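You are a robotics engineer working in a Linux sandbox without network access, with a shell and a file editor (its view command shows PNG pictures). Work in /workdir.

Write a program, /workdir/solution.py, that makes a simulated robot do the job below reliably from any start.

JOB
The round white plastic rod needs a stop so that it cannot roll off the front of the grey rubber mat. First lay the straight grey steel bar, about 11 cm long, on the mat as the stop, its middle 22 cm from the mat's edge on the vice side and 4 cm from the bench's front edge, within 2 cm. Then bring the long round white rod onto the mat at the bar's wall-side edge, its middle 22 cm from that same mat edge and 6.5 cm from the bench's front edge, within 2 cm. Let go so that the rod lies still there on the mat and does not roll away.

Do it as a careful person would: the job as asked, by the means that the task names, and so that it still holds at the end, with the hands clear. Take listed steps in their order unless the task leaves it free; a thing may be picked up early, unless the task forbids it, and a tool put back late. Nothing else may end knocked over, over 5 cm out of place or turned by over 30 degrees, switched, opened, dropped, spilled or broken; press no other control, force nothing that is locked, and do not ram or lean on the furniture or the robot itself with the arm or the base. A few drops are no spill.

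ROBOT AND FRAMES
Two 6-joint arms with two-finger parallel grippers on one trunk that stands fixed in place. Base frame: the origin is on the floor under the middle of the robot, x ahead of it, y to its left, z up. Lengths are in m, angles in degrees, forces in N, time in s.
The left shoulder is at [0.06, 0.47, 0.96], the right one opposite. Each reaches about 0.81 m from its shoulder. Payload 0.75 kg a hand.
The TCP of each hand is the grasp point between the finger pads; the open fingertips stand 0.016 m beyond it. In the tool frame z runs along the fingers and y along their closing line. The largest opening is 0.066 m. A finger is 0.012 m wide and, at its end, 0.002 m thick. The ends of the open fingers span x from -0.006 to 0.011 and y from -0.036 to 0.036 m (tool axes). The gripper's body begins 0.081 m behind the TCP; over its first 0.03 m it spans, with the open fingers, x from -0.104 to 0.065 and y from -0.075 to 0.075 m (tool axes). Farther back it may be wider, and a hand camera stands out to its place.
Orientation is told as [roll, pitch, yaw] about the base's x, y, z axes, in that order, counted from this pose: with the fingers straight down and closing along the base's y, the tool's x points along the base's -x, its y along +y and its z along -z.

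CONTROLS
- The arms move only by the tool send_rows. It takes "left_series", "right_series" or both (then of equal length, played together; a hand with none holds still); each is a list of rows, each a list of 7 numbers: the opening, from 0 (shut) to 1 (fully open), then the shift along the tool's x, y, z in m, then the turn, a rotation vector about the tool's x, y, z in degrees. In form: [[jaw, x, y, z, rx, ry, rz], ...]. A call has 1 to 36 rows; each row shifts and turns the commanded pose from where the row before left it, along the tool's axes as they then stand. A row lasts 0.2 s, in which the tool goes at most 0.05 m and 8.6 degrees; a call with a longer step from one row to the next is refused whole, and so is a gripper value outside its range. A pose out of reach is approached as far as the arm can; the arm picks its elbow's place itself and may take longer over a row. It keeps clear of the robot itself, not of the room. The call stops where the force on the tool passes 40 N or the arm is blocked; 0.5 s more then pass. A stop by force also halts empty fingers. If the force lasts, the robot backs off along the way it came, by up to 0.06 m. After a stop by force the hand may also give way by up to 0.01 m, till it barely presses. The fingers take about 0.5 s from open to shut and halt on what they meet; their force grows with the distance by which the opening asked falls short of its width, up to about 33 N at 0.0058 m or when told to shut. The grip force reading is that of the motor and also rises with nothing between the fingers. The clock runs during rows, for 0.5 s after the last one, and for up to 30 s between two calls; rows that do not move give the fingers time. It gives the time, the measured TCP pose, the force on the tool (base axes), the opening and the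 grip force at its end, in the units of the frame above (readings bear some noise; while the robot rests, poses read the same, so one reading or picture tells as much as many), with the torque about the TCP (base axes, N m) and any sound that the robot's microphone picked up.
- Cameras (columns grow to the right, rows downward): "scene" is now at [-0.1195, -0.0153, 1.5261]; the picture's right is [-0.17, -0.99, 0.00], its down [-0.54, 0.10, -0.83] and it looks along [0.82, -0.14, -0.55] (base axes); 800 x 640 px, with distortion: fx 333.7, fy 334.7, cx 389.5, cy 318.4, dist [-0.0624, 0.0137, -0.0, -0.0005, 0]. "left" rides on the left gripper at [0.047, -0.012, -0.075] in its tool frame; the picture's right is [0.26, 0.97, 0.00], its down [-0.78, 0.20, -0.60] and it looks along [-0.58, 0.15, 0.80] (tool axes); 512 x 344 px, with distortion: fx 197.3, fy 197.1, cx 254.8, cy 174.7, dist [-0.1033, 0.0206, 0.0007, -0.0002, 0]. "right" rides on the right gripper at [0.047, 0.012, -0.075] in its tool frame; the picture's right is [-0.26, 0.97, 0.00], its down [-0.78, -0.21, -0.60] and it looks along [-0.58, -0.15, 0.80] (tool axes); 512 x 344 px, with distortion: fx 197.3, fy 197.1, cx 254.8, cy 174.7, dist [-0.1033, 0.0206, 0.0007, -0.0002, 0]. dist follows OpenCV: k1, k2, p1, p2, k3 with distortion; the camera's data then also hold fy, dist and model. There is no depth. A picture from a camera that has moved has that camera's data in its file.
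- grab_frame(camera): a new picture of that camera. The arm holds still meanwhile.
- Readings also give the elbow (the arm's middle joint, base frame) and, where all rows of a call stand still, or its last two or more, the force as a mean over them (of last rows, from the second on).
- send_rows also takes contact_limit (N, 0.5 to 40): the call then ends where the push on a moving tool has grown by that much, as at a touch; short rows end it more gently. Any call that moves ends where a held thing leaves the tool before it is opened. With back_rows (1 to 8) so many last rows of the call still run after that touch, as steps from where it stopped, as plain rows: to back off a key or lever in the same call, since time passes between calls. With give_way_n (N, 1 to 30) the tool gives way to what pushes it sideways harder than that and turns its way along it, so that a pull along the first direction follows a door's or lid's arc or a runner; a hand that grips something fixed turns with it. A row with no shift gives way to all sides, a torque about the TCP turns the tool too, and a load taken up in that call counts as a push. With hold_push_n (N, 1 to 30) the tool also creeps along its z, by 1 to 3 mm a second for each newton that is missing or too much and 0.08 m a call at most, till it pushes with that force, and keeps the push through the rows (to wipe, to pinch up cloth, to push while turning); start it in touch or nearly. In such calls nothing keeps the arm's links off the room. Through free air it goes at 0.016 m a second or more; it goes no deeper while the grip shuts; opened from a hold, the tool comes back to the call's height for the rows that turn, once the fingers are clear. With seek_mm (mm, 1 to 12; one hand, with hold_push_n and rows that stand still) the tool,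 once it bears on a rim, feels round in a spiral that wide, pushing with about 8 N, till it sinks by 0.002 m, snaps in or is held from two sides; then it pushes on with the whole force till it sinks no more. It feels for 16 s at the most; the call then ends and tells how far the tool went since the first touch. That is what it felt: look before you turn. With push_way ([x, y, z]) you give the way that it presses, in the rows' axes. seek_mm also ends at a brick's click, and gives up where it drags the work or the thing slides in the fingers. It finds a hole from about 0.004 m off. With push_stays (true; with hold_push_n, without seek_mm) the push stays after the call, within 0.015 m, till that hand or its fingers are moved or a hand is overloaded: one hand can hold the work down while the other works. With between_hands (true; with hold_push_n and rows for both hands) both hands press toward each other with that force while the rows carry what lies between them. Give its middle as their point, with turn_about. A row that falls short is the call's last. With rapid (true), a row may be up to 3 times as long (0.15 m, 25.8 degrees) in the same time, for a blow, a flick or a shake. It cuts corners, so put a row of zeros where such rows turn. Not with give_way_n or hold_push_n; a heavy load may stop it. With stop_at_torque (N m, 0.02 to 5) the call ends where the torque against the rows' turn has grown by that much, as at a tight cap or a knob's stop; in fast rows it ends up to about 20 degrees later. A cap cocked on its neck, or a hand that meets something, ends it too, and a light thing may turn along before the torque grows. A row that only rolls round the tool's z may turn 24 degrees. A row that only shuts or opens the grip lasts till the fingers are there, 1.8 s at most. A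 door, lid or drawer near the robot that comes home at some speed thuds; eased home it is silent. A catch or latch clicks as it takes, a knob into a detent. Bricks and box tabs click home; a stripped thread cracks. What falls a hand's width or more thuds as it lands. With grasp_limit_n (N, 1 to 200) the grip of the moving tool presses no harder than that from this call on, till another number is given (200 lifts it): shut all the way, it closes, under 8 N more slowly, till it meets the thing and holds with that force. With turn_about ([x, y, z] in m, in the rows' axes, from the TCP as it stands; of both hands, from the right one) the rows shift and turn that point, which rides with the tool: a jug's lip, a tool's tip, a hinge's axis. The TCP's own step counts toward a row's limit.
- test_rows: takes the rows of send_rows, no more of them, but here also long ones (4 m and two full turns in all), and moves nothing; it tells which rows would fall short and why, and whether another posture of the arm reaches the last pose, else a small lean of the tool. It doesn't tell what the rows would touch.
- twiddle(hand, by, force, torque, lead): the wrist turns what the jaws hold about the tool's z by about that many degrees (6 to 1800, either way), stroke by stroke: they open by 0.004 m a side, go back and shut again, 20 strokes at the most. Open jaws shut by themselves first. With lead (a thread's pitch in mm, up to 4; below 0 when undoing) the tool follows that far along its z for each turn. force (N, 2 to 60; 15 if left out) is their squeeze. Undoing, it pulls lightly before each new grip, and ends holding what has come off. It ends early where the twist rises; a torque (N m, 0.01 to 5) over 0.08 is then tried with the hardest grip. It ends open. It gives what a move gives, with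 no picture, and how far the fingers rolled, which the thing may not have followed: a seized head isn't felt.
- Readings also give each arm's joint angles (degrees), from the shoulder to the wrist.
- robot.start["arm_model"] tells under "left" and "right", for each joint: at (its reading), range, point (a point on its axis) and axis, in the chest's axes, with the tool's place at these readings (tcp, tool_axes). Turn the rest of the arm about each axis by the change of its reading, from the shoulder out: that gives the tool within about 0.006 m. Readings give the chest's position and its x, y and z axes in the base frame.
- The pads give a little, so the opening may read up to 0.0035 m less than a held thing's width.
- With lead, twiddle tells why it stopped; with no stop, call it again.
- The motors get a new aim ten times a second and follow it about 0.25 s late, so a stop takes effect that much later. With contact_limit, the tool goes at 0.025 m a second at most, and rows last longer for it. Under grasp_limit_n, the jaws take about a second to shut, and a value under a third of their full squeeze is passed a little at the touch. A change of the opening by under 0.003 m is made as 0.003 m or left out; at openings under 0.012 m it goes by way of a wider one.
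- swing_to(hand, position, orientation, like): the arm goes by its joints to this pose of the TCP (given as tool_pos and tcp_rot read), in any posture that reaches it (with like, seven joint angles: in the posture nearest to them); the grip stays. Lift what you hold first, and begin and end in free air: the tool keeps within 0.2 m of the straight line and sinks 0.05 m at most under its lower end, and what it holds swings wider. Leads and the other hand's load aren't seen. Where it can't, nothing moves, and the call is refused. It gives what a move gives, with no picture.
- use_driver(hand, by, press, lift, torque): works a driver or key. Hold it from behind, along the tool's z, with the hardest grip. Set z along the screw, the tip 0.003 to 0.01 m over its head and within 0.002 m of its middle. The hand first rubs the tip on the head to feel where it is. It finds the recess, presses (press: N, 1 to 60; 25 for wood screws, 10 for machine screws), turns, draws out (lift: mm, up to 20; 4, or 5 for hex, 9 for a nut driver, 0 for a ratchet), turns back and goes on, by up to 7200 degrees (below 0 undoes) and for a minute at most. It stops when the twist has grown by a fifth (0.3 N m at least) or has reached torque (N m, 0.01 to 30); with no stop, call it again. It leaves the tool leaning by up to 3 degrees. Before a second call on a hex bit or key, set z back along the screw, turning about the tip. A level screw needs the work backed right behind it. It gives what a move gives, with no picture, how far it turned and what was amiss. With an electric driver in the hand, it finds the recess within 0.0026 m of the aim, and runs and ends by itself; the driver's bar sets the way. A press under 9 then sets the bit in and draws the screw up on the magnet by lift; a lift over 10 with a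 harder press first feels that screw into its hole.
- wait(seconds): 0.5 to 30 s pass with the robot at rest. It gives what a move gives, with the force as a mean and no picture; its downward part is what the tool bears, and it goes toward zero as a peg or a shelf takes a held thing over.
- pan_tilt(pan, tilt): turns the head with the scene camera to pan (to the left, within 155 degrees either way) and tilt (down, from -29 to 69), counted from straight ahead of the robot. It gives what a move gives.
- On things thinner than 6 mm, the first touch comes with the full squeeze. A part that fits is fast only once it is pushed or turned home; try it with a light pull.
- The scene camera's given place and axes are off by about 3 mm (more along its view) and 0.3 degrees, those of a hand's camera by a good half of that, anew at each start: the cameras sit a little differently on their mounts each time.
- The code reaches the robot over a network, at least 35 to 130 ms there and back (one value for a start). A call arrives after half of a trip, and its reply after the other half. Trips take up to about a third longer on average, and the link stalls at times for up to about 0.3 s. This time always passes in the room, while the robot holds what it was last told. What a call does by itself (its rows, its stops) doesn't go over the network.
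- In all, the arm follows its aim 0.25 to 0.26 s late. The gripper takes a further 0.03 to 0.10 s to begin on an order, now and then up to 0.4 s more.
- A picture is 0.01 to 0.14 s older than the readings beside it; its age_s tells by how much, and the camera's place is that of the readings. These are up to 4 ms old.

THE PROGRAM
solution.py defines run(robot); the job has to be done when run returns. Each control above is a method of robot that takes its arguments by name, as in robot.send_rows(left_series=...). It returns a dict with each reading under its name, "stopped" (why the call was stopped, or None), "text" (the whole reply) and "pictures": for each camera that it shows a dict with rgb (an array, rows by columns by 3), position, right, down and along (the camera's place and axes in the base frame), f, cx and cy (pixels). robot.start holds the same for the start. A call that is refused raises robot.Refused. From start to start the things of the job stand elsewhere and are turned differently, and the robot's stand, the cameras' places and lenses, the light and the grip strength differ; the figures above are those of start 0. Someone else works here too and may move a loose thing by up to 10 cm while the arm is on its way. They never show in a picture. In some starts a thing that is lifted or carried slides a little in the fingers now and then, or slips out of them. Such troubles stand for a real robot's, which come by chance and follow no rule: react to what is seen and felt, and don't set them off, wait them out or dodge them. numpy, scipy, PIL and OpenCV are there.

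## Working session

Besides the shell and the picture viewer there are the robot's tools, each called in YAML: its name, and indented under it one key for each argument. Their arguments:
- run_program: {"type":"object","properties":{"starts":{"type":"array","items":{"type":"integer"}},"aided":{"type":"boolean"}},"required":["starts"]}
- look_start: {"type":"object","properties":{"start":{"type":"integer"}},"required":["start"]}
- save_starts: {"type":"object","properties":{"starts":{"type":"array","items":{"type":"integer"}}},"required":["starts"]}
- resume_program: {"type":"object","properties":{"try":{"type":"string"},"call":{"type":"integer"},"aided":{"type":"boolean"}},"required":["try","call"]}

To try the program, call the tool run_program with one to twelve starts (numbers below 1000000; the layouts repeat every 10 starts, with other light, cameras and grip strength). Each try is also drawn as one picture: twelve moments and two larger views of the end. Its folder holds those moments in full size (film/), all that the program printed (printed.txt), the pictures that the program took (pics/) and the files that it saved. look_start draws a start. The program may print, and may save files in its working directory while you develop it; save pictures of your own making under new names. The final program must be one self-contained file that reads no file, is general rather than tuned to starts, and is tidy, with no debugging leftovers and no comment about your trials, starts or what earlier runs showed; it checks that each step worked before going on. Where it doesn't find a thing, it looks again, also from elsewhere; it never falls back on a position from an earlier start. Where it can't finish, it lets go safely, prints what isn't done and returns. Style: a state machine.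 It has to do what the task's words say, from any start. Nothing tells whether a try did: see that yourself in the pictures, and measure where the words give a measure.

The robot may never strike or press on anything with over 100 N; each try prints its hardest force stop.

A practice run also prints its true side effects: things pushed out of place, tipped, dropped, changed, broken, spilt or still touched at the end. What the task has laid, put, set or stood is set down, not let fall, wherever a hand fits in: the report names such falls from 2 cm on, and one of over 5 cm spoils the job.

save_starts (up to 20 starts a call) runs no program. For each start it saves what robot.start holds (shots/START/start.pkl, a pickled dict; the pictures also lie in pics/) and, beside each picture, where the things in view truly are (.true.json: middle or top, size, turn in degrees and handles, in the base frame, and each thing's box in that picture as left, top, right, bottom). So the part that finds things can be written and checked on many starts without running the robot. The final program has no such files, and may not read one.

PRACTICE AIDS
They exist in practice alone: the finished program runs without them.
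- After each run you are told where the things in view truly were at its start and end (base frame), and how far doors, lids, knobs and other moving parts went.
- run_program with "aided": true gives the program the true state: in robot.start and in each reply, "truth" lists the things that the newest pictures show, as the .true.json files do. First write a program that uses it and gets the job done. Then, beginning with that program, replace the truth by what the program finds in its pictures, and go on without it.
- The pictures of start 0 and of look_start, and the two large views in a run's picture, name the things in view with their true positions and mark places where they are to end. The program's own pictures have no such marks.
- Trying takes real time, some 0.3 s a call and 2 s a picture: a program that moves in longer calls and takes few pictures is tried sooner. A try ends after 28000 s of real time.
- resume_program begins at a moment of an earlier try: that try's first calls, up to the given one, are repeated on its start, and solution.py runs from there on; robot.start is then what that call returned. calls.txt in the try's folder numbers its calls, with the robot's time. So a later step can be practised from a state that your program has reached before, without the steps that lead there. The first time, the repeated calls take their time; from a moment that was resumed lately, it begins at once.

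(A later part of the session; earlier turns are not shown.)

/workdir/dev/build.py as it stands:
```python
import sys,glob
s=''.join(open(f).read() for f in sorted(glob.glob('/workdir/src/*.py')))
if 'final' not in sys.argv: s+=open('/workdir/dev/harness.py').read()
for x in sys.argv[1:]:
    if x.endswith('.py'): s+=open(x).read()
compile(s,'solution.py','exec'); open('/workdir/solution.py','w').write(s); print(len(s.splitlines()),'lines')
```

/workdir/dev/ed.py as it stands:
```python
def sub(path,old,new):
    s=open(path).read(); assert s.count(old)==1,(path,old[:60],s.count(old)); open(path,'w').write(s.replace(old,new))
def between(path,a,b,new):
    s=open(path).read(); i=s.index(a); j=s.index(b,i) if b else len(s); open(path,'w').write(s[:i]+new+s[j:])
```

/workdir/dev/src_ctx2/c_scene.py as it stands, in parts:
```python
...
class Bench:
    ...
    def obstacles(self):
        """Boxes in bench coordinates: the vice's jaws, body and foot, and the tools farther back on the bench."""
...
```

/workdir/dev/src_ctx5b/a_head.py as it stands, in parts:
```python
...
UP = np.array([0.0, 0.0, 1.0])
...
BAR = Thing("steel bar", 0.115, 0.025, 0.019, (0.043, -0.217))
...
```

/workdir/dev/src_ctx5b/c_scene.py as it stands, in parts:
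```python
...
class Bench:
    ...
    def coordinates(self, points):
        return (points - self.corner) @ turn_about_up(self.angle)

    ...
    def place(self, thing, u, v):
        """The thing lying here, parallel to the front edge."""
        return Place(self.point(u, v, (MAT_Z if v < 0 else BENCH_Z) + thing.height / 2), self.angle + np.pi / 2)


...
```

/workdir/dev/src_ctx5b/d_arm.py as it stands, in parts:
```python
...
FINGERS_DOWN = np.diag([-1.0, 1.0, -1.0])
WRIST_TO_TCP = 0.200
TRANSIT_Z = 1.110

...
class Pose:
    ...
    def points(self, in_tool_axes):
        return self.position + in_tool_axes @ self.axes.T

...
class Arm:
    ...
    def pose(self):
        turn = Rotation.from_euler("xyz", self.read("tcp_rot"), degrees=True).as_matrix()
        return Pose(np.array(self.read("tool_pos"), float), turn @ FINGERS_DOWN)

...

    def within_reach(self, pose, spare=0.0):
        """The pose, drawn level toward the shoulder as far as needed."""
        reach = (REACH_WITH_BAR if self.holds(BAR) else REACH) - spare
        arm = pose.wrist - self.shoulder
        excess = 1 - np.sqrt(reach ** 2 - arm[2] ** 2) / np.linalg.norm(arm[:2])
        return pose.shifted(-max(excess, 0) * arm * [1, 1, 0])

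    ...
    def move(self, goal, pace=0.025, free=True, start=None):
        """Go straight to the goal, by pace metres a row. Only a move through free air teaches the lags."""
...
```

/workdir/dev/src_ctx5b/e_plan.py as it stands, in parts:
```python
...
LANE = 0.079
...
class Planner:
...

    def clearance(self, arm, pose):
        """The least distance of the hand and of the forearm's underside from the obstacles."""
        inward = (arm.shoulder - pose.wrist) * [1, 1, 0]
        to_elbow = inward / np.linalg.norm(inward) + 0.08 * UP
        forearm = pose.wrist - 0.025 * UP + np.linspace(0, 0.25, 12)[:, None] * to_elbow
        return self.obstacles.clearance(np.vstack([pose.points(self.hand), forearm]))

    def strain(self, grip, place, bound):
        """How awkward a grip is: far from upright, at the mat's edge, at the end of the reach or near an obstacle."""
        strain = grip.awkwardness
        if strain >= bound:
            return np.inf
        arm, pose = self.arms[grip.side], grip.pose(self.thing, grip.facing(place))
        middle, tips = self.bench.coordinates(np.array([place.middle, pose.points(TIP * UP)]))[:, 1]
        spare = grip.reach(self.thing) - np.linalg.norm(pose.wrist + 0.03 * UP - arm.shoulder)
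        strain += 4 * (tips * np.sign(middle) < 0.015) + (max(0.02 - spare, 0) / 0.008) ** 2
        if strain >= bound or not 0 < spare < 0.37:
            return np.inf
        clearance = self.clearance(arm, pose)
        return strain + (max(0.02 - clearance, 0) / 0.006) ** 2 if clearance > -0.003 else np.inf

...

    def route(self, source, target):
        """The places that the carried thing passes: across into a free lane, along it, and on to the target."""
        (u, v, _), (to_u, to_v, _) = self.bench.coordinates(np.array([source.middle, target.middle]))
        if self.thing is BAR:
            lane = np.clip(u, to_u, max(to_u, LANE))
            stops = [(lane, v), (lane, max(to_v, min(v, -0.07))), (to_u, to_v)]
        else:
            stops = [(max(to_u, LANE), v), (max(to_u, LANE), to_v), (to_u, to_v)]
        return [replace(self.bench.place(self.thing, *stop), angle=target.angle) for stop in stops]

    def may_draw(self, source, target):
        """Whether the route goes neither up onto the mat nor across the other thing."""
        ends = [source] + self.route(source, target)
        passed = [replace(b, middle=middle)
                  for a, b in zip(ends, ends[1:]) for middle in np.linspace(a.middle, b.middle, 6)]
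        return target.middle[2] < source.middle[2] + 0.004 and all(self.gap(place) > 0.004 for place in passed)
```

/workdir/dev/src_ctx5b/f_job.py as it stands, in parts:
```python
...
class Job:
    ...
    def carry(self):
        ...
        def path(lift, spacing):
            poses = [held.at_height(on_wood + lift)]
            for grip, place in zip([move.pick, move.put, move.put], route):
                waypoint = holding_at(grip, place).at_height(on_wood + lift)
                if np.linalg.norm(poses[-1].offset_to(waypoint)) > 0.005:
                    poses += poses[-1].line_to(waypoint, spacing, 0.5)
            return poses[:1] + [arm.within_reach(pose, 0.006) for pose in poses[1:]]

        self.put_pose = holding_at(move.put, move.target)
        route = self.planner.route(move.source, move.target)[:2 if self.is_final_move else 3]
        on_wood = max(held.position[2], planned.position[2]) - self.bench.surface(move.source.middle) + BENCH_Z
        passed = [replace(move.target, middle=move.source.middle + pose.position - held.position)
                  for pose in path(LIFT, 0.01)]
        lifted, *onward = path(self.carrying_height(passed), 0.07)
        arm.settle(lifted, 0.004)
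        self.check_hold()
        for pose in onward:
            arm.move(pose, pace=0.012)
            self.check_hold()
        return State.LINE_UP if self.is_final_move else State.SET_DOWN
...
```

```bash
cd /workdir && python dev/t_plan.py > /tmp/plan_old.txt; python - <<'E'
import sys; sys.path.insert(0,'dev')
from ed import *
e='src/e_plan.py'
between(e,'    def clearance(self, arm, pose):','    def strain(self','''    def clearance(self, arm, pose):
        """The least distance of the hand and the forearm from the obstacles."""
        forearm = np.linspace(pose.wrist, arm.elbow_for(pose), 20)
        return min(self.obstacles.clearance(pose.points(self.hand)), self.obstacles.clearance(forearm) - FOREARM_RADIUS)

''')
between(e,'    def route(self, source, target):','    def may_draw','''    def route(self, source, target):
        """The places that the carried thing passes: across into a free lane, along it, and on to the target.

        A bar from far back first lines up with the passage between the grinder's disc and the vice's plate.
        """
        (u, v, _), (to_u, to_v, _) = self.bench.coordinates(np.array([source.middle, target.middle]))
        if self.thing is BAR:
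            lane, passage = np.clip(u, to_u, max(to_u, LANE)), self.obstacles.vice - BAR.length / 2 - 0.03
            stops = [(u, passage), (lane, passage)] if u > 0.14 and v > 0 else [(lane, v)]
            stops += [(lane, max(to_v, min(v, -0.07))), (to_u, to_v)]
        else:
            stops = [(max(to_u, LANE), v), (max(to_u, LANE), to_v), (to_u, to_v)]
        return [replace(self.bench.place(self.thing, *stop), angle=target.angle) for stop in stops]

''')
d='src/d_arm.py'
sub(d,'''WRIST_TO_TCP = 0.200
''','''ARM_LINK = 0.303
FOREARM_RADIUS = 0.032
WRIST_TO_TCP = 0.200
''')
sub(d,'''    def within_reach(self, pose, spare=0.0):''','''    def elbow_for(self, pose):
        """Upper arm and forearm are of one length, and the elbow stands above the line between their ends."""
        half = (pose.wrist - self.shoulder) / 2
        upward = UP - half * half[2] / (half @ half)
        return self.shoulder + half + upward * np.sqrt(max(ARM_LINK ** 2 - half @ half, 0) / (upward @ upward))

    def within_reach(self, pose, spare=0.0):''')
f='src/f_job.py'
sub(f,"            for grip, place in zip([move.pick, move.put, move.put], route):","            for grip, place in stops[:-1] if self.is_final_move else stops:")
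sub(f,"        route = self.planner.route(move.source, move.target)[:2 if self.is_final_move else 3]\n","""        route = self.planner.route(move.source, move.target)
        stops = [(move.pick, place) for place in route[:-2]] + [(move.put, place) for place in route[-2:]]
""")
E
python dev/t_plan.py > /tmp/plan_new.txt; diff <(sed 's/ span[^|]*//g' /tmp/plan_old.txt) <(sed 's/ span[^|]*//g' /tmp/plan_new.txt) | grep '^[<>]'; python dev/t_plan.py 9,223,104 9,223,110 9,228,134 9,215,165 9,210,105 9,205,140 9,200,160 9,195,110 9,180,130 6,205,110 4,220,130
```

```text
< 6 bar | l off 0.00 c14.6 lean 32 tilt 0 -10 to [ 0.034 -0.075]| r off 0.00 c5.1 lean 12 tilt 0 0 to [ 0.043 -0.217]
> 6 bar | l off 0.00 c14.5 lean 32 tilt 0 -10 to [ 0.034 -0.075]| r off 0.00 c5.1 lean 12 tilt 0 0 to [ 0.043 -0.217]
< 9 bar | l off 0.00 c15.1 lean 28 tilt -10 -6 to [0.082 0.1  ]| r off 0.00 c13.7 lean 32 tilt 10 0 to [ 0.043 -0.217]
> 9 bar | l off 0.00 c17.3 lean 32 tilt -10 -10 to [0.082 0.07 ]| r off 0.00 c9.6 lean 28 tilt 6 0 to [ 0.043 -0.217]
9,223,104 bar | l off 0.04 c23.1 lean 16 tilt -46 -46 to [0.173 0.104] span 0.572 0.536 clr 0.000 0.015 3.6s
9,223,110 bar | l off 0.04 c21.2 lean 14 tilt -46 -46 to [0.173 0.11 ] span 0.572 0.536 clr 0.002 0.016 3.5s
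9,228,134 bar | l off 0.04 c19.8 lean 8 tilt -46 -46 to [0.178 0.134] span 0.573 0.537 clr 0.003 0.016 4.3s
9,215,165 bar | l off 0.00 c9.8 lean 12 tilt -43 -43 to [0.165 0.165] span 0.566 0.528 clr 0.008 0.016 4.4s
9,210,105 bar | l off 0.04 c14.3 lean 16 tilt -43 -43 to [0.16  0.105] span 0.569 0.533 clr 0.007 0.020 4.0s
9,205,140 bar | l off 0.02 c7.7 lean 14 tilt -40 -40 to [0.155 0.14 ] span 0.565 0.528 clr 0.012 0.017 4.4s
9,200,160 bar | l off 0.00 c39.8 lean 24 tilt -26 -10 to [0.082 0.1  ] span 0.565 0.556 clr 0.005 0.037 3.6s
9,195,110 bar | l off 0.04 c36.0 lean 28 tilt -26 -6 to [0.082 0.07 ] span 0.562 0.554 clr 0.009 0.030 3.7s
9,180,130 bar | l off 0.00 c33.6 lean 32 tilt -22 -10 to [0.082 0.07 ] span 0.563 0.557 clr 0.011 0.028 2.9s
6,205,110 bar | l off 0.00 c22.3 lean 22 tilt -22 0 to [0.082 0.1  ] span 0.558 0.528 clr 0.016 0.059 3.3s
4,220,130 bar | l off 0.00 c19.3 lean 0 tilt -18 0 to [0.07 0.1 ] span 0.565 0.511 clr 0.015 0.054 3.2s
347
```

```bash
cd /workdir && wc -l src/*.py && python dev/build.py && wc -l solution.py
```

```text
   94 src/a_head.py
  159 src/b_fit.py
  241 src/c_scene.py
  274 src/d_arm.py
  202 src/e_plan.py
  421 src/f_job.py
 1391 total
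1447 lines
1447 solution.py
```

```bash
cd /workdir && cat src/a_head.py src/b_fit.py
```

```text
"""Lay the steel bar on the rubber mat as a stop, then lay the white rod behind it.

The head camera finds the bench's front edge, the mat, the vice and the two things. A hand camera
guides each grasp and the rod's last millimetres. Where no arm reaches both a thing and its goal,
the thing is laid down midway and taken anew from there, if need be by the other arm.

Bench coordinates: u runs from the front edge to the wall, v from the mat's edge to the vice.
"""
from dataclasses import dataclass, replace
from enum import Enum, auto
from itertools import product
from operator import attrgetter

import cv2
import numpy as np
from scipy.spatial.transform import Rotation

BENCH_Z = 0.880
MAT_Z = 0.888
UP = np.array([0.0, 0.0, 1.0])


@dataclass(frozen=True)
class Thing:
    name: str
    length: float
    width: float
    height: float
    goal: tuple


BAR = Thing("steel bar", 0.115, 0.025, 0.019, (0.043, -0.217))
ROD = Thing("white rod", 0.152, 0.008, 0.008, (0.065, -0.217))

# The gripper, in tool axes.
FULL_OPENING = 0.066
TIP = 0.016
FINGER_WEDGE = np.array([(-0.006, 0, TIP), (0.006, 0, TIP), (-0.006, 0.002, TIP), (0.006, 0.002, TIP),
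                         (-0.021, 0, -0.055), (0.021, 0, -0.055), (-0.021, 0.033, -0.055), (0.021, 0.033, -0.055)])
FINGER_ROOT = np.array([(x, y, z) for x, z in ((0.015, -0.033), (0.025, -0.041), (0.028, -0.066), (-0.020, -0.066))
                        for y in (0.002, 0.040)] + [(0.028, 0.075, -0.066), (-0.020, 0.075, -0.066)])
HAND_BODY = np.array([(x, y, z) for x in (-0.030, 0.030) for y in (-0.075, 0.075) for z in (-0.079, -0.125)])
HAND_CAMERA = np.array([(x, y, z) for x in (0.030, 0.065) for y in (-0.028, 0.028) for z in (-0.062, -0.111)])
HAND_BRACKET = np.array([(x, y, z) for x in (-0.104, 0.0) for y in (-0.028, 0.028) for z in (-0.081, -0.150)])


def other_than(thing):
    return ROD if thing is BAR else BAR


def heading(angle):
    """Level unit vector at this angle from the base's x."""
    return np.stack([np.cos(angle), np.sin(angle), np.zeros_like(angle)], -1)


def line_turn(angle):
    """The smallest turn that does to a line what a turn by this angle does."""
    return (angle + np.pi / 2) % np.pi - np.pi / 2


def turn_about_up(angle):
    return Rotation.from_rotvec(UP * angle).as_matrix()


def box_corners(low, high):
    return np.array([(x, y, z) for x in (low[0], high[0]) for y in (low[1], high[1]) for z in (low[2], high[2])])


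def between_corners(corners, steps=4):
    """Evenly spaced points on the lines between all corners of a convex solid."""
    share = np.linspace(0, 1, steps + 1)[:, None, None, None]
    return (corners[:, None] * share + corners[None] * (1 - share)).reshape(-1, 3)


@dataclass(frozen=True)
class Place:
    """Where a thing is: its middle, the angle of its length, and how well a picture bears that out."""
    middle: np.ndarray
    angle: float
    score: float = 0.0

    @property
    def axis(self):
        return heading(self.angle)

    @property
    def across(self):
        return heading(self.angle + np.pi / 2)

    def corners(self, thing):
        half = np.array([thing.length, thing.width, thing.height]) / 2
        return self.middle + box_corners(-half, half) @ turn_about_up(self.angle).T


# ---------------------------------------------------------------- pictures

class View:
    """One picture with its camera, and the parts of it that are hidden."""

    def __init__(self, picture):
        self.rgb = picture["rgb"].astype(np.float32)
        self.position = np.array(picture["position"], np.float32)
        self.axes = np.array([picture["right"], picture["down"], picture["along"]], np.float32)
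        self.lens = [float(picture["f"]), float(picture.get("fy", picture["f"])),
                     float(picture["cx"]), float(picture["cy"])]
        self.dist = [float(k) for k in picture.get("dist", np.zeros(5))]
        self.clear = np.zeros(self.rgb.shape[:2], np.float32)
        self.clear[3:-3, 3:-3] = 1

    def project(self, points):
        """Pixels of base-frame points; points beside or behind the camera fall far outside."""
        seen = (np.asarray(points, np.float32) - self.position).reshape(-1, 3) @ self.axes.T
        depth = np.maximum(seen[:, 2], 0.45 * np.hypot(seen[:, 0], seen[:, 1]) + 1e-6)
        x, y = seen[:, 0] / depth, seen[:, 1] / depth
        k1, k2, p1, p2, k3 = self.dist
        fx, fy, cx, cy = self.lens
        r2 = x * x + y * y
        gain = 1 + r2 * (k1 + r2 * (k2 + r2 * k3))
        pixels = np.stack([fx * (x * gain + 2 * p1 * x * y + p2 * (r2 + 2 * x * x)) + cx,
                           fy * (y * gain + 2 * p2 * x * y + p1 * (r2 + 2 * y * y)) + cy], -1)
        return pixels.reshape(np.shape(points)[:-1] + (2,))

    def sample(self, image, points):
        """Values of an image at a two-dimensional array of base-frame points."""
        return cv2.remap(image, self.project(points), None, cv2.INTER_LINEAR)

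    def hide(self, corners, margin):
        """Mark what lies behind a convex solid as hidden, with a margin in pixels."""
        hull = cv2.convexHull(np.round(self.project(between_corners(corners))).astype(np.int32))
        cv2.fillConvexPoly(self.clear, hull, 0)
        if margin:
            cv2.polylines(self.clear, [hull], True, 0, 2 * margin)


# How far a fit may stray in rise, pitch and roll.
LYING = (0.0005, 0.005, 0.005)
HELD = (0.002, 0.03, 0.01)
FROM_HAND = (0.004, 0.06, 0.06)


class Outline:
    """Fits the outline of the bar or the rod to the edges in a view.

    A guess is (along, across, turn, rise, pitch, roll), counted from an expected place. The last three
    take up the error of the camera's given pose and the tilt of a thing that is held.
    """
    SAMPLES = 14
    BATCH = 4000

    def __init__(self, view, thing, expected, slack):
        self.view, self.thing, self.expected, self.slack = view, thing, expected, np.array(slack)
        around = expected.middle + np.mgrid[-0.08:0.08:15j, -0.08:0.08:15j, 0:1].reshape(3, 1, -1).T
        shown = view.sample(view.clear, around)[:, 0] > 0.5
        level = max(np.median(view.sample(view.rgb, around)[shown]), 40) if shown.any() else 128
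        red, green, blue = np.moveaxis(view.rgb / np.float32(level), -1, 0)
        self.channels = [blue] if thing is ROD else [(red + green + blue) / 3, 1.5 * (red - blue)]
        self.maps = {}

    def gradients(self, blur):
        """The rod is whiter than all around it, so its edges have a sign. The bar mirrors, so its have none."""
        if blur not in self.maps:
            smooth = [cv2.GaussianBlur(channel, (0, 0), blur) for channel in self.channels]
            gain = 2.5 * np.hypot(blur, 0.9) / 8
            slopes = [(cv2.Sobel(s, -1, 1, 0, scale=gain), cv2.Sobel(s, -1, 0, 1, scale=gain)) for s in smooth]
            if self.thing is ROD:
                layers = [*slopes[0], np.zeros_like(smooth[0])]
            else:
                layers = [sum(s[i] * s[j] for s in slopes) for i, j in ((0, 0), (0, 1), (1, 1))]
            self.maps[blur] = np.dstack(layers + [self.view.clear])
        return self.maps[blur]

    def frames(self, guesses):
        place = self.expected
        middle = place.middle + guesses[:, [0, 1, 3]] @ np.array([place.axis, place.across, UP])
        angles = np.column_stack([place.angle + guesses[:, 2], guesses[:, 4], guesses[:, 5]])
        return middle, np.moveaxis(Rotation.from_euler("ZYX", angles).as_matrix(), -1, 0)

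    def edges(self, guesses):
        """Each edge as (start, end, weight), running clockwise around the thing as the camera sees it."""
        middle, (along, across, up) = self.frames(guesses)
        sight = self.view.position - middle
        half_length = along * self.thing.length / 2
        if self.thing is ROD:
            across = np.cross(sight, along)
            across /= np.linalg.norm(across, axis=1, keepdims=True)
            top = middle
        else:
            top = middle + up * self.thing.height / 2
        half_width = across * self.thing.width / 2
        ring = [top + a * half_length + b * half_width for a, b in ((-1, 1), (1, 1), (1, -1), (-1, -1))]
        edges = []
        for i, outward in enumerate((across, along, -across, -along)):
            start, end = ring[i], ring[(i + 1) % 4]
            weight = np.full(len(guesses), 0.4 if i % 2 else 1.0)
            if self.thing is BAR:
                ray = self.view.position - (start + end) / 2
                facing = np.clip(4 * np.sum(ray * outward, 1) / np.linalg.norm(ray, axis=1) - 0.3, 0, 1)
                drop = up * self.thing.height
                edges.append((start - drop, end - drop, weight * facing / 2))
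                weight = weight * (1 - facing / 2)
            edges.append((start, end, weight))
        return [edge for edge in edges if edge[2].any()]

    def evidence(self, guesses, blur):
        """Up to 1 where a clear edge lies all along the outline, below 0 where there is none; and the share in view."""
        share = np.linspace(0.06, 0.94, self.SAMPLES, dtype=np.float32)[:, None]
        total = shown = 0
        for start, end, weight in self.edges(guesses):
            steps = share if np.linalg.norm(end[0] - start[0]) > 0.05 else share[3:-2:4]
            start, end = start.astype(np.float32)[:, None], end.astype(np.float32)[:, None]
            pixels = self.view.project(start + (end - start) * steps)
            tangent = np.gradient(pixels, axis=1)
            tangent /= np.hypot(tangent[..., 0], tangent[..., 1])[..., None] + 1e-6
            nx, ny = -tangent[..., 1], tangent[..., 0]
            a, b, c, clear = np.moveaxis(cv2.remap(self.gradients(blur), pixels, None, cv2.INTER_LINEAR), -1, 0)
            if self.thing is ROD:
                contrast = np.maximum(a * nx + b * ny, 0)
            else:
                contrast = np.sqrt(np.maximum(a * nx * nx + 2 * b * nx * ny + c * ny * ny, 0))
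            total = total + weight * np.mean(clear * (contrast - 0.08) / (contrast + 0.08), 1)
            shown = shown + weight * np.mean(clear, 1)
        return total / 2.8, shown / 2.8

    def merit(self, guesses, blur, limits):
        """The evidence, less a price for straying that rises steeply beyond the limits."""
        parts = [self.evidence(guesses[i:i + self.BATCH], blur)[0] for i in range(0, len(guesses), self.BATCH)]
        straying = 2 * (guesses[:, :3] / limits) ** 4 + (guesses[:, 3:] / self.slack) ** 2
        return np.concatenate(parts) - 0.01 * straying.sum(1)

    def fit(self, along, across, turn):
        """The best place within these ranges of the expected one."""
        pixel = np.linalg.norm(self.view.position - self.expected.middle) / self.view.lens[0]
        coarse = float(np.clip(0.002 / pixel, 0.8, 2.5))
        step = np.array([0.004, 0.002, 0.004 / self.thing.length])
        ranges = [np.arange(-np.ceil(r / s), np.ceil(r / s) + 1) * s for r, s in zip((along, across, turn), step)]
        grid = np.stack(np.meshgrid(*ranges, [0], [0], [0], indexing="ij"), -1).reshape(-1, 6)
        limits = grid[-1, :3] + step
        merit = self.merit(grid, coarse, limits)
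        random = np.random.default_rng(0)
        results = []
        for _ in range(3):
            seed = grid[np.argmax(merit)]
            merit[np.all(np.abs(grid[:, :3] - seed[:3]) <= 2.5 * step, 1)] = -np.inf
            guess, spread = seed, np.diag(np.r_[step, 0.6 * self.slack] ** 2)
            for blur in [coarse] * 3 + [0.8] * 9:
                guesses = guess + random.standard_normal((300, 6)) @ np.linalg.cholesky(spread).T
                best = guesses[np.argsort(-self.merit(guesses, blur, limits))[:30]]
                spread = 0.25 * spread + 0.75 * (best - guess).T @ (best - guess) / len(best)
                guess = best.mean(0)
            results.append((self.merit(guess[None], 0.8, limits)[0], guess))
        score, guess = max(results, key=lambda result: result[0])
        score /= max(self.evidence(guess[None], 0.8)[1][0], 0.4)
        return Place(self.frames(guess[None])[0][0], self.expected.angle + guess[2], float(score))
```

```bash
cd /workdir && cat src/c_scene.py
```

```text
# ---------------------------------------------------------------- the bench

@dataclass(frozen=True)
class Bench:
    """The corner where the mat's edge meets the front edge, and the angle of u."""
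    corner: np.ndarray
    angle: float

    def point(self, u, v, z):
        return self.corner + np.stack(np.broadcast_arrays(u, v, z), -1) @ turn_about_up(self.angle).T

    def coordinates(self, points):
        return (points - self.corner) @ turn_about_up(self.angle)

    def surface(self, point):
        return MAT_Z if self.coordinates(point)[1] < 0 else BENCH_Z

    def place(self, thing, u, v):
        """The thing lying here, parallel to the front edge."""
        return Place(self.point(u, v, (MAT_Z if v < 0 else BENCH_Z) + thing.height / 2), self.angle + np.pi / 2)


def plan_view(view, bench, us, vs, z):
    """The picture redrawn from above, rows along u and columns along v, as logarithms of its colours."""
    points = bench.point(us[:, None], vs[None], z)
    return np.log(view.sample(view.rgb, points) + 15), view.sample(view.clear, points) > 0.5


def warmth(photo):
    return photo[..., 0] - photo[..., 2]


def box_means(image, cell):
    """A function that gives, for every cell, the image's mean over a box placed relative to that cell."""
    def mean(u0, u1, v0, v1):
        rows, columns = max(round((u1 - u0) / cell), 1), max(round((v1 - v0) / cell), 1)
        blurred = cv2.blur(image, (columns, rows), anchor=(0, 0))
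        return np.roll(blurred, (-round(u0 / cell), -round(v0 / cell)), (0, 1))
    return mean


def distinct(found, position, distance, count):
    """The first few of the found that lie at least this far apart."""
    kept = []
    for item in found:
        if len(kept) < count and all(np.linalg.norm(position(item) - position(other)) > distance for other in kept):
            kept.append(item)
    return kept


def likely_benches(view):
    """The few spots with warm wood to their left, even grey mat to their right and darkness in front."""
    cell = 0.004
    us, vs = np.arange(0.05, 0.95, cell), np.arange(-1.1, 1.1, cell)
    wood, mat = (0.0, 0.10, 0.0, 0.16), (0.0, 0.08, -0.30, 0.0)
    found = []
    for angle in np.radians([-12, -6, 0, 6, 12]):
        frame = Bench(np.zeros(3), angle)
        photo, shown = plan_view(view, frame, us, vs, BENCH_Z)
        light, warm = box_means(photo.mean(-1), cell), box_means(warmth(photo), cell)
        mottle = np.sqrt(np.maximum(box_means(warmth(photo) ** 2, cell)(*mat) - warm(*mat) ** 2, 0))
        signs = [warm(*wood) - warm(*mat) - 2 * mottle,
                 light(0.0, 0.02, 0.0, 0.16) - light(-0.02, 0.0, 0.0, 0.16),
                 light(0.01, 0.04, -0.30, 0.0) - light(-0.03, 0.0, -0.30, 0.0),
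                 box_means(shown.astype(np.float32), cell)(-0.04, 0.10, -0.30, 0.16) > 0.9]
        score = np.prod(np.maximum(signs, 0), 0)
        for i, j in np.argwhere((score == cv2.dilate(score, np.ones((25, 25)))) & (score > 0.02)):
            found.append((score[i, j], Bench(frame.point(us[i], vs[j], 0.0), angle)))
    return distinct([bench for _, bench in sorted(found, key=lambda item: -item[0])], attrgetter("corner"), 0.1, 4)


def steepest_rise(profiles, positions):
    """Where each column of profiles rises most steeply."""
    return positions[np.argmax(cv2.Sobel(cv2.GaussianBlur(profiles, (1, 0), 1.5), -1, 0, 1, ksize=1), 0)]


def fit_front_edge(view, bench, wooden):
    """The bench turned and shifted onto the line where wood meets darkness, and how many points lie on it."""
    us, vs = np.arange(-0.025, 0.025, 0.001), np.arange(-1.0, 0.9, 0.005)
    photo, shown = plan_view(view, bench, us, vs, BENCH_Z)
    light = photo.mean(-1)
    usable = shown.all(0) & (warmth(photo)[-12:].mean(0) > wooden) & (light[-12:].mean(0) - light[:12].mean(0) > 0.5)
    if usable.sum() < 5:
        return bench, 0
    front = np.column_stack([vs, steepest_rise(light, us)])[usable].astype(np.float32)
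    dv, du, v, u = cv2.fitLine(front, cv2.DIST_WELSCH, 0.002, 1e-5, 1e-5).ravel().astype(float)
    support = np.sum(np.abs((front - (v, u)) @ (du, -dv)) < 0.002)
    return Bench(bench.point(u - v * du / dv, 0.0, 0.0), bench.angle - np.arctan(du / dv)), support


def fit_bench(view, rough):
    """The exact corner near a rough one, or None where the two edges are not there."""
    wooden = wood_threshold(view, rough)
    fits = [fit_front_edge(view, replace(rough, angle=rough.angle + turn), wooden)
            for turn in np.radians(np.arange(-9, 10, 1.5))]
    bench, support = fit_front_edge(view, max(fits, key=lambda fit: fit[1])[0], wooden)
    vs = np.arange(-0.025, 0.025, 0.001)
    edge_z = BENCH_Z if bench.coordinates(view.position)[1] > 0 else MAT_Z
    photo, shown = plan_view(view, bench, np.arange(0.01, 0.12, 0.002), vs, edge_z)
    warm = warmth(photo)
    usable = shown.all(1) & (warm[:, -8:].mean(1) > wooden) & (warm[:, :8].mean(1) < wooden)
    if support < 40 or usable.sum() < 15:
        return None
    side = np.median(steepest_rise(np.ascontiguousarray(warm.T), vs)[usable])
    return replace(bench, corner=bench.point(0.0, side, 0.0))


def find_bench(view):
    return next(filter(None, (fit_bench(view, rough) for rough in likely_benches(view))), None)


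def wood_threshold(view, bench):
    return np.mean([warmth(colour) for colour in surface_colours(view, bench)])


def surface_colours(view, bench):
    """The colours of the bare wood and of the mat in this picture."""
    us = np.arange(0.01, 0.19, 0.004)
    return [np.median(plan_view(view, bench, us, vs, BENCH_Z)[0], (0, 1))
            for vs in (np.arange(0.01, 0.20, 0.004), np.arange(-0.45, -0.02, 0.004))]


class Obstacles:
    """What the hands keep clear of, in bench coordinates: the vice, the can behind it, and the grinder."""

    # From the near edge of the vice's base plate: its plate, jaws, work, body and foot, then the things at the wall.
    AT_VICE = np.array([[(-0.005, 0.000, 0.0), (0.175, 0.200, 0.886)],
                        [(-0.150, 0.030, 0.0), (0.020, 0.170, 1.005)],
                        [(-0.045, 0.070, 0.0), (0.010, 0.125, 1.042)],
                        [(0.020, 0.050, 0.0), (0.170, 0.150, 1.005)],
                        [(0.010, 0.018, 0.0), (0.130, 0.180, 0.910)],
                        [(0.310, -1.000, 0.0), (0.600, 0.500, 1.100)]])
    CAN_U, CAN_RADIUS = 0.300, 0.060
    # From the grinder's handle toward its hose, as (from, to, height, radius): disc, spindle, body, lever, hose.
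    ALONG_GRINDER = np.array([(-0.126, -0.124, 0.909, 0.026), (-0.120, -0.060, 0.909, 0.009),
                              (-0.055, 0.070, 0.909, 0.021), (-0.025, 0.075, 0.943, 0.011),
                              (0.070, 0.330, 0.905, 0.012)])

    def __init__(self, view, bench):
        self.bench = bench
        self.vice = self.find_vice(view)
        self.boxes = self.AT_VICE + (0.0, self.vice, 0.0)
        self.grinder = self.find_grinder(view)

    def find_vice(self, view):
        """Where the bare wood beside the mat ends."""
        vs = np.arange(0.05, 0.50, 0.002)
        photo, _ = plan_view(view, self.bench, np.arange(0.02, 0.17, 0.002), vs, BENCH_Z)
        covered = np.mean(warmth(photo) > wood_threshold(view, self.bench), 0) < 0.25
        return vs[np.argmax(covered)] if covered.any() else vs[-1]

    def find_grinder(self, view):
        """The middle of its purple handle and the direction to its red hose, or None."""
        us, vs = np.arange(0.03, 0.30, 0.003), np.arange(-0.50, 0.15, 0.003)
        photo, shown = plan_view(view, self.bench, us, vs, self.ALONG_GRINDER[0, 2])
        red, green, blue = np.moveaxis(photo - surface_colours(view, self.bench)[1], -1, 0)
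        cells = np.stack(np.meshgrid(us, vs, indexing="ij"), -1)
        purple = cells[shown & (red - green > 0.25) & (blue - green > 0.12) & (red - blue < 0.45)]
        if len(purple) < 80:
            return None
        handle = np.median(purple, 0)
        hose = cells[shown & (red - green > 0.6) & (red - blue > 0.6)] - handle
        hose = hose[np.abs(np.linalg.norm(hose, axis=1) - 0.20) < 0.05]
        return (handle, np.median(hose, 0) / np.linalg.norm(np.median(hose, 0))) if len(hose) > 30 else None

    def clearance(self, points):
        """The least distance of these base-frame points from the obstacles, below 0 inside of one."""
        points = self.bench.coordinates(points)[:, None]
        beyond = np.maximum(self.boxes[:, 0] - points, points - self.boxes[:, 1])
        least = np.min(np.linalg.norm(np.maximum(beyond, 0), axis=-1) + np.minimum(beyond.max(-1), 0))
        least = min(least, np.linalg.norm(points[..., :2] - (self.CAN_U, self.vice), axis=-1).min() - self.CAN_RADIUS)
        if self.grinder is None:
            return least
        (handle, (du, dv)), (first, last, height, radius) = self.grinder, self.ALONG_GRINDER.T
        along, aside = (points[..., :2] - handle) @ (du, dv), (points[..., :2] - handle) @ (dv, -du)
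        squares = (along - np.clip(along, first, last)) ** 2 + aside ** 2 + (points[..., 2] - height) ** 2
        return min(least, np.min(np.sqrt(squares) - radius))


def rod_score(blue, grey, cell):
    """How well a thin white line of the rod's length, lying along the rows among grey things, fits each cell."""
    half = ROD.length / 2
    blue, grey = box_means(blue, cell), box_means(grey, cell)
    beside = np.maximum(blue(-0.012, -0.008, 0, cell), blue(0.010, 0.014, 0, cell))
    ridge = box_means(np.clip((blue(-cell, 2 * cell, 0, cell) - beside) / 0.12, 0, 1), cell)
    beyond = (ridge(0, cell, half + 0.006, half + 0.036) + ridge(0, cell, -half - 0.036, -half - 0.006)) / 2
    calm = np.maximum(grey(-0.040, -0.010, -half, half), grey(0.010, 0.040, -half, half))
    return (ridge(0, cell, -half, half) - beyond) * calm ** 2


def bar_score(odd, grey, cell):
    """How well a grey strip of the bar's size, lying along the rows with bare surface around, fits each cell."""
    half = BAR.length / 2
    steel, odd = box_means(odd * grey, cell), box_means(odd, cell)
    around = [(-0.040, -0.026, -half, half), (0.024, 0.038, -half, half),
              (-0.016, 0.016, half + 0.008, half + 0.028), (-0.016, 0.016, -half - 0.028, -half - 0.008)]
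    return steel(-0.018, 0.018, -half, half) - np.mean([odd(*box) for box in around], 0)


def likely_places(view, bench, vice, thing):
    """The few places between the vice and the middle of the mat that look most like the thing."""
    cell, size = 0.002, 440
    steps = (np.arange(size) - size / 2) * cell
    square = Bench(bench.point(0.10, -0.06, 0.0), bench.angle)
    photo, _ = plan_view(view, square, steps, steps, (BENCH_Z + MAT_Z + thing.height) / 2)
    u, v, _ = np.moveaxis(bench.coordinates(square.point(steps[:, None], steps[None], 0.0)), -1, 0)
    wood, mat = surface_colours(view, bench)
    change = photo - np.where(v[..., None] > 0, wood, mat)
    odd = np.clip((np.hypot(change.mean(-1), 1.3 * warmth(change)) - 0.08) / 0.12, 0, 1)
    light, warm = (photo - mat).mean(-1), warmth(photo - mat)
    grey = (np.abs(light) < 0.5) & (np.abs(warm - 0.18) < 0.3) & (np.abs((photo - mat)[..., 1] - light) < 0.06)
    allowed = (u > 0.01) & (u < 0.26) & (v > -0.40) & (v < vice)
    layers = np.dstack([photo[..., 2] if thing is ROD else odd, grey, allowed]).astype(np.float32)
    found = []
    for turn in np.arange(-90, 90, 2.0):
        frame = replace(square, angle=bench.angle + np.radians(turn))
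        turned = cv2.warpAffine(layers, cv2.getRotationMatrix2D((size / 2, size / 2), -turn, 1), (size, size))
        look, grey, allowed = cv2.split(turned)
        score = (rod_score if thing is ROD else bar_score)(look, grey, cell) * allowed
        for i, j in np.argwhere((score == cv2.dilate(score, np.ones((15, 31)))) & (score > 0.15)):
            point = frame.point(steps[i], steps[j], 0.0)
            point[2] = bench.surface(point) + thing.height / 2
            found.append(Place(point, frame.angle + np.pi / 2, score[i, j]))
    return distinct(sorted(found, key=lambda place: -place.score), attrgetter("middle"), 0.05, 3)


def find_thing(view, bench, vice, thing, behind=None):
    """The likely place whose outline fits best, or None. The bar may hide some of a rod that lies behind it."""
    likely = likely_places(view, bench, vice, thing)
    if behind:
        view.hide(behind.corners(BAR), 0)
    ranges, least_score = ((0.03, 0.008, 0.08), 1.3) if thing is ROD else ((0.02, 0.018, 0.55), 0.92)
    found = []
    for guess in likely:
        place = Outline(view, thing, guess, LYING).fit(*ranges)
        if place.score > 0.35:
            found.append(replace(place, score=place.score + guess.score))
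    best = max(found, key=lambda place: place.score, default=None)
    return best if best and best.score > least_score else None
```

```bash
cd /workdir && cat src/d_arm.py
```

```text
# ---------------------------------------------------------------- the arms

SIGN = {"left": 1, "right": -1}
FINGERS_DOWN = np.diag([-1.0, 1.0, -1.0])
ARM_LINK = 0.303
FOREARM_RADIUS = 0.032
WRIST_TO_TCP = 0.200
TRANSIT_Z = 1.110

# From shoulder to wrist. With the arm any straighter, its joints' friction reads as a force that stops it.
REACH = 0.578
REACH_WITH_BAR = 0.570


class Setback(Exception):
    """A step did not work as it should."""


@dataclass(frozen=True)
class Pose:
    position: np.ndarray
    axes: np.ndarray

    @property
    def wrist(self):
        return self.position - WRIST_TO_TCP * self.axes[:, 2]

    def shifted(self, shift):
        return Pose(self.position + shift, self.axes)

    def at_height(self, z):
        return self.shifted(UP * (z - self.position[2]))

    def points(self, in_tool_axes):
        return self.position + in_tool_axes @ self.axes.T

    def offset_to(self, other):
        """Shift and rotation vector, in base axes."""
        return np.r_[other.position - self.position, cv2.Rodrigues(other.axes @ self.axes.T)[0].ravel()]

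    def line_to(self, other, shift, turn):
        """Evenly spaced poses up to the other one, no farther apart than this shift and turn."""
        offset = self.offset_to(other)
        count = int(max(np.linalg.norm(offset[:3]) / shift, np.linalg.norm(offset[3:]) / turn)) + 1
        return [Pose(self.position + offset[:3] * share, cv2.Rodrigues(offset[3:] * share)[0] @ self.axes)
                for share in np.arange(1, count + 1) / count]


class Rig:
    """The robot and its newest readings."""

    def __init__(self, robot):
        self.robot, self.reading = robot, robot.start

    def do(self, control, **arguments):
        try:
            self.reading = getattr(self.robot, control)(**arguments)
        except self.robot.Refused as refusal:
            raise Setback(f"{control} was refused: {refusal}") from None

    def view(self, camera):
        return View(self.robot.grab_frame(camera=camera)["pictures"][camera])


class Arm:
    """Moves one hand to within about two millimetres in spite of its soft, sticky joints.

    A joint starts to move only once its command leads it by some lag, which depends on the way it is to go.
    Every move adds that lag to the command, and corrects its estimate from where the joints came to rest.
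    """
    # The lag of each joint: from friction alone, and for each metre of lever from friction, own weight and the bar.
    SLACK = np.radians([0.13, 0.30, 0.28, 0.10, 0.16, 0.13])
    DRAG = np.radians([0.0, 1.6, 0.0, 0.0, 0.0, 0.0])
    SAG = np.radians([0.0, 2.65, 1.5, 0.0, 0.0, 0.0])
    BAR_SAG = np.radians([0.0, 1.35, 0.7, 0.0, 0.9, 0.0])
    # A joint is left where it is over a smaller error than this.
    STILL = np.radians([0.05, 0.06, 0.08, 0.15, 0.12, 0.15])
    TURN_BACK = np.radians([0.08, 0.15, 0.18, 0.25, 0.25, 0.25])

    def __init__(self, rig, side):
        self.rig, self.side = rig, side
        start = rig.reading
        model = start["arm_model"][side]
        chest = Pose(np.array(start["chest position"]), np.array(start["chest axes"]).T)
        self.real_joints = np.linalg.norm(model["axis"], axis=1) > 0.5
        self.model_angles = np.radians(model["at"])[self.real_joints]
        self.pivots = chest.points(np.array(model["point"])[self.real_joints])
        hinges = np.array(model["axis"])[self.real_joints] @ chest.axes.T
        self.hinges = hinges / np.linalg.norm(hinges, axis=1, keepdims=True)
        self.model_tool = Pose(chest.points(np.array(model["tcp"])),
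                               Rotation.from_matrix(chest.axes @ np.array(model["tool_axes"]).T).as_matrix())
        self.shoulder = self.pivots[1]
        self.aim = self.pose
        self.jaw = 1.0
        self.parked = False
        self.way = np.zeros(6)
        self.learned = np.zeros((2, 6))

    def read(self, name):
        return self.rig.reading[f"{self.side}_{name}"]

    @property
    def pose(self):
        turn = Rotation.from_euler("xyz", self.read("tcp_rot"), degrees=True).as_matrix()
        return Pose(np.array(self.read("tool_pos"), float), turn @ FINGERS_DOWN)

    @property
    def opening(self):
        return self.read("grip_width")

    def forward(self, angles):
        """The tool's pose at these joint angles, and its Jacobian."""
        turn, shift, pivots, hinges = np.eye(3), np.zeros(3), [], []
        for hinge, pivot, angle in zip(self.hinges, self.pivots, angles - self.model_angles):
            pivots.append(turn @ pivot + shift)
            hinges.append(turn @ hinge)
            joint = cv2.Rodrigues(hinge * angle)[0]
            turn, shift = turn @ joint, shift + turn @ (pivot - joint @ pivot)
        pose = Pose(turn @ self.model_tool.position + shift, turn @ self.model_tool.axes)
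        return pose, np.hstack([np.cross(hinges, pose.position - np.array(pivots)), hinges]).T

    def angles_for(self, pose, near=None):
        angles = np.radians(self.read("joint angles"))[self.real_joints] if near is None else near
        for _ in range(40):
            reached, jacobian = self.forward(angles)
            error = reached.offset_to(pose)
            if np.abs(error).max() < 1e-5:
                break
            step = np.linalg.solve(jacobian.T @ jacobian + 1e-6 * np.eye(6), jacobian.T @ error)
            angles = angles + step * min(1, 0.2 / np.abs(step).max())
        return angles

    def lag(self, angles, way):
        """How far each command has to lead its joint, if that is to go this way (1, -1, or between to rest)."""
        lever = self.forward(angles)[1][2]
        sag = lever * (self.SAG + self.BAR_SAG * self.holds(BAR))
        learned = self.learned[0] * (1 + way) / 2 + self.learned[1] * (1 - way) / 2
        return sag + way * (self.SLACK + self.DRAG * np.abs(lever)) + learned

    def elbow_for(self, pose):
        """Upper arm and forearm are of one length, and the elbow stands above the line between their ends."""
        half = (pose.wrist - self.shoulder) / 2
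        upward = UP - half * half[2] / (half @ half)
        return self.shoulder + half + upward * np.sqrt(max(ARM_LINK ** 2 - half @ half, 0) / (upward @ upward))

    def within_reach(self, pose, spare=0.0):
        """The pose, drawn level toward the shoulder as far as needed."""
        reach = (REACH_WITH_BAR if self.holds(BAR) else REACH) - spare
        arm = pose.wrist - self.shoulder
        excess = 1 - np.sqrt(reach ** 2 - arm[2] ** 2) / np.linalg.norm(arm[:2])
        return pose.shifted(-max(excess, 0) * arm * [1, 1, 0])

    def send(self, aims):
        rows = []
        for aim in aims:
            for step in self.aim.line_to(aim, 0.048, np.radians(8.3)):
                shift, turn = self.aim.offset_to(step).reshape(2, 3) @ self.aim.axes
                rows.append([self.jaw, *shift.tolist(), *np.degrees(turn).tolist()])
                self.aim = step
        for first in range(0, len(rows), 36):
            self.rig.do("send_rows", **{f"{self.side}_series": rows[first:first + 36]})
            if self.rig.reading["stopped"]:
                self.aim = self.pose
                raise Setback(f"the {self.side} arm was stopped: {self.rig.reading['stopped']}")

    def move(self, goal, pace=0.025, free=True, start=None):
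        """Go straight to the goal, by pace metres a row. Only a move through free air teaches the lags."""
        start = start or self.pose
        angles = self.angles_for(start)
        lag = self.angles_for(self.aim) - angles
        turn_back = self.TURN_BACK if free else 3 * self.TURN_BACK
        moved, aims = np.zeros(6, bool), []
        for pose in start.line_to(self.within_reach(goal), pace, np.radians(5)):
            target = self.angles_for(pose, angles)
            way = np.sign(target - angles)
            moving = np.abs(target - angles) > np.where(way == self.way, self.STILL, turn_back)
            moved |= moving
            self.way = np.where(moving, way, self.way)
            lag = np.where(moving, self.lag(target, way), lag)
            if not aims:
                aims.append(self.forward(angles + lag)[0])
            angles = np.where(moving, target, angles)
            aims.append(self.forward(angles + lag)[0])
        self.send(aims + aims[-1:])
        if free:
            surprise = np.clip(angles - self.angles_for(self.pose), -0.012, 0.012) * moved
            self.learned += 0.4 * surprise * [self.way > 0, self.way < 0]

    def settle(self, goal, tolerance, pace=0.012):
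        """Move, then correct until the hand is within the tolerance or will get no nearer."""
        goal = self.within_reach(goal)
        for _ in range(4):
            self.move(goal, pace)
            error = np.linalg.norm(self.pose.offset_to(goal) * [1, 1, 0.4, 0.06, 0.06, 0.06])
            if error < tolerance:
                return
        if error > tolerance + 0.007:
            raise Setback(f"the {self.side} hand does not get to its place")

    def lower_to_touch(self, lowest):
        """Step straight down toward this pose until the hand sinks no more, then take the push off it."""
        step = 0.003
        self.way = np.sign(self.angles_for(self.pose.shifted(-step * UP)) - self.angles_for(self.pose))
        for z in np.arange(self.pose.position[2] - step, lowest.position[2], -step):
            before = self.pose.position[2]
            self.move(lowest.at_height(z), free=False)
            short, sunk = self.pose.position[2] - z, before - self.pose.position[2]
            if short > 0.0065 or (short > 0.004 and sunk < 0.001):
                angles = self.angles_for(self.pose)
                self.send([self.forward(angles + self.lag(angles, 0.3 * self.way))[0]] * 2)
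                return
        raise Setback("the hand found nothing to rest on")

    def touch_down(self, pose):
        """Come down on a pose whose true height may differ from its reading by a good centimetre."""
        self.settle(pose.shifted(0.018 * UP), 0.002)
        self.lower_to_touch(pose.shifted(-0.025 * UP))

    def slide(self, poses):
        """Aim at poses that lie below what the hand rests on, so that it presses all the way."""
        for start, goal in zip([self.pose] + poses, poses):
            self.move(goal, pace=0.007, free=False, start=self.within_reach(start))

    def rise(self, height):
        self.move(self.pose.shifted(height * UP), pace=0.007)

    def set_opening(self, opening):
        self.jaw = float(np.clip(opening / FULL_OPENING, 0, 1))
        self.send([self.aim] * 2)

    def ease_opening(self, opening):
        """Change the opening slowly, so that what a finger pushes gains no speed."""
        count = int(abs(opening - self.jaw * FULL_OPENING) / 0.0032) or 1
        jaws = np.linspace(self.jaw, opening / FULL_OPENING, count + 1)[1:].tolist()
        self.rig.do("send_rows", **{f"{self.side}_series": [[jaw] + [0.0] * 6 for jaw in jaws]})
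        self.jaw = jaws[-1]

    def park(self):
        """Rise and go out of the head camera's way. The last swing makes the command known exactly."""
        if self.parked:
            return
        if self.pose.position[2] < TRANSIT_Z - 0.02:
            self.move(self.within_reach(self.pose.at_height(TRANSIT_Z), 0.015))
        yaw = -90.0 * SIGN[self.side]
        park = Pose(self.shoulder + (0.22, 0.0, 0.18), turn_about_up(np.radians(yaw)) @ FINGERS_DOWN)
        self.jaw = 1.0
        self.move(park, pace=0.04)
        self.rig.do("swing_to", hand=self.side, position=park.position.tolist(), orientation=[0.0, 0.0, yaw])
        self.aim = self.pose if self.rig.reading["stopped"] else park
        self.way = np.zeros(6)
        self.parked = True

    def holds(self, thing):
        return self.jaw == 0 and -0.0045 < self.opening - thing.width < 0.4 * thing.height

    def held_corners(self, thing, lean):
        """A box around wherever along its length a held thing may be."""
        half = np.array([0.8 * thing.length, thing.width / 2, thing.height / 2 + 0.002])
        level = Rotation.from_euler("Y", lean).apply(box_corners(-half, half))
        return self.pose.points(level + (0, 0, TIP - thing.height / 2))

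    def view(self, camera=None):
        """A picture, by default of the hand's own camera, with the fingers hidden."""
        view = self.rig.view(camera or self.side)
        for part in finger_parts(FINGER_WEDGE, self.opening) + finger_parts(FINGER_ROOT, self.opening):
            view.hide(self.pose.points(part), 1 if camera else 4)
        return view


def finger_parts(part, opening):
    """This part of both fingers, in tool axes."""
    return [(part + (0, opening / 2, 0)) * (1, side, 1) for side in (1, -1)]
```

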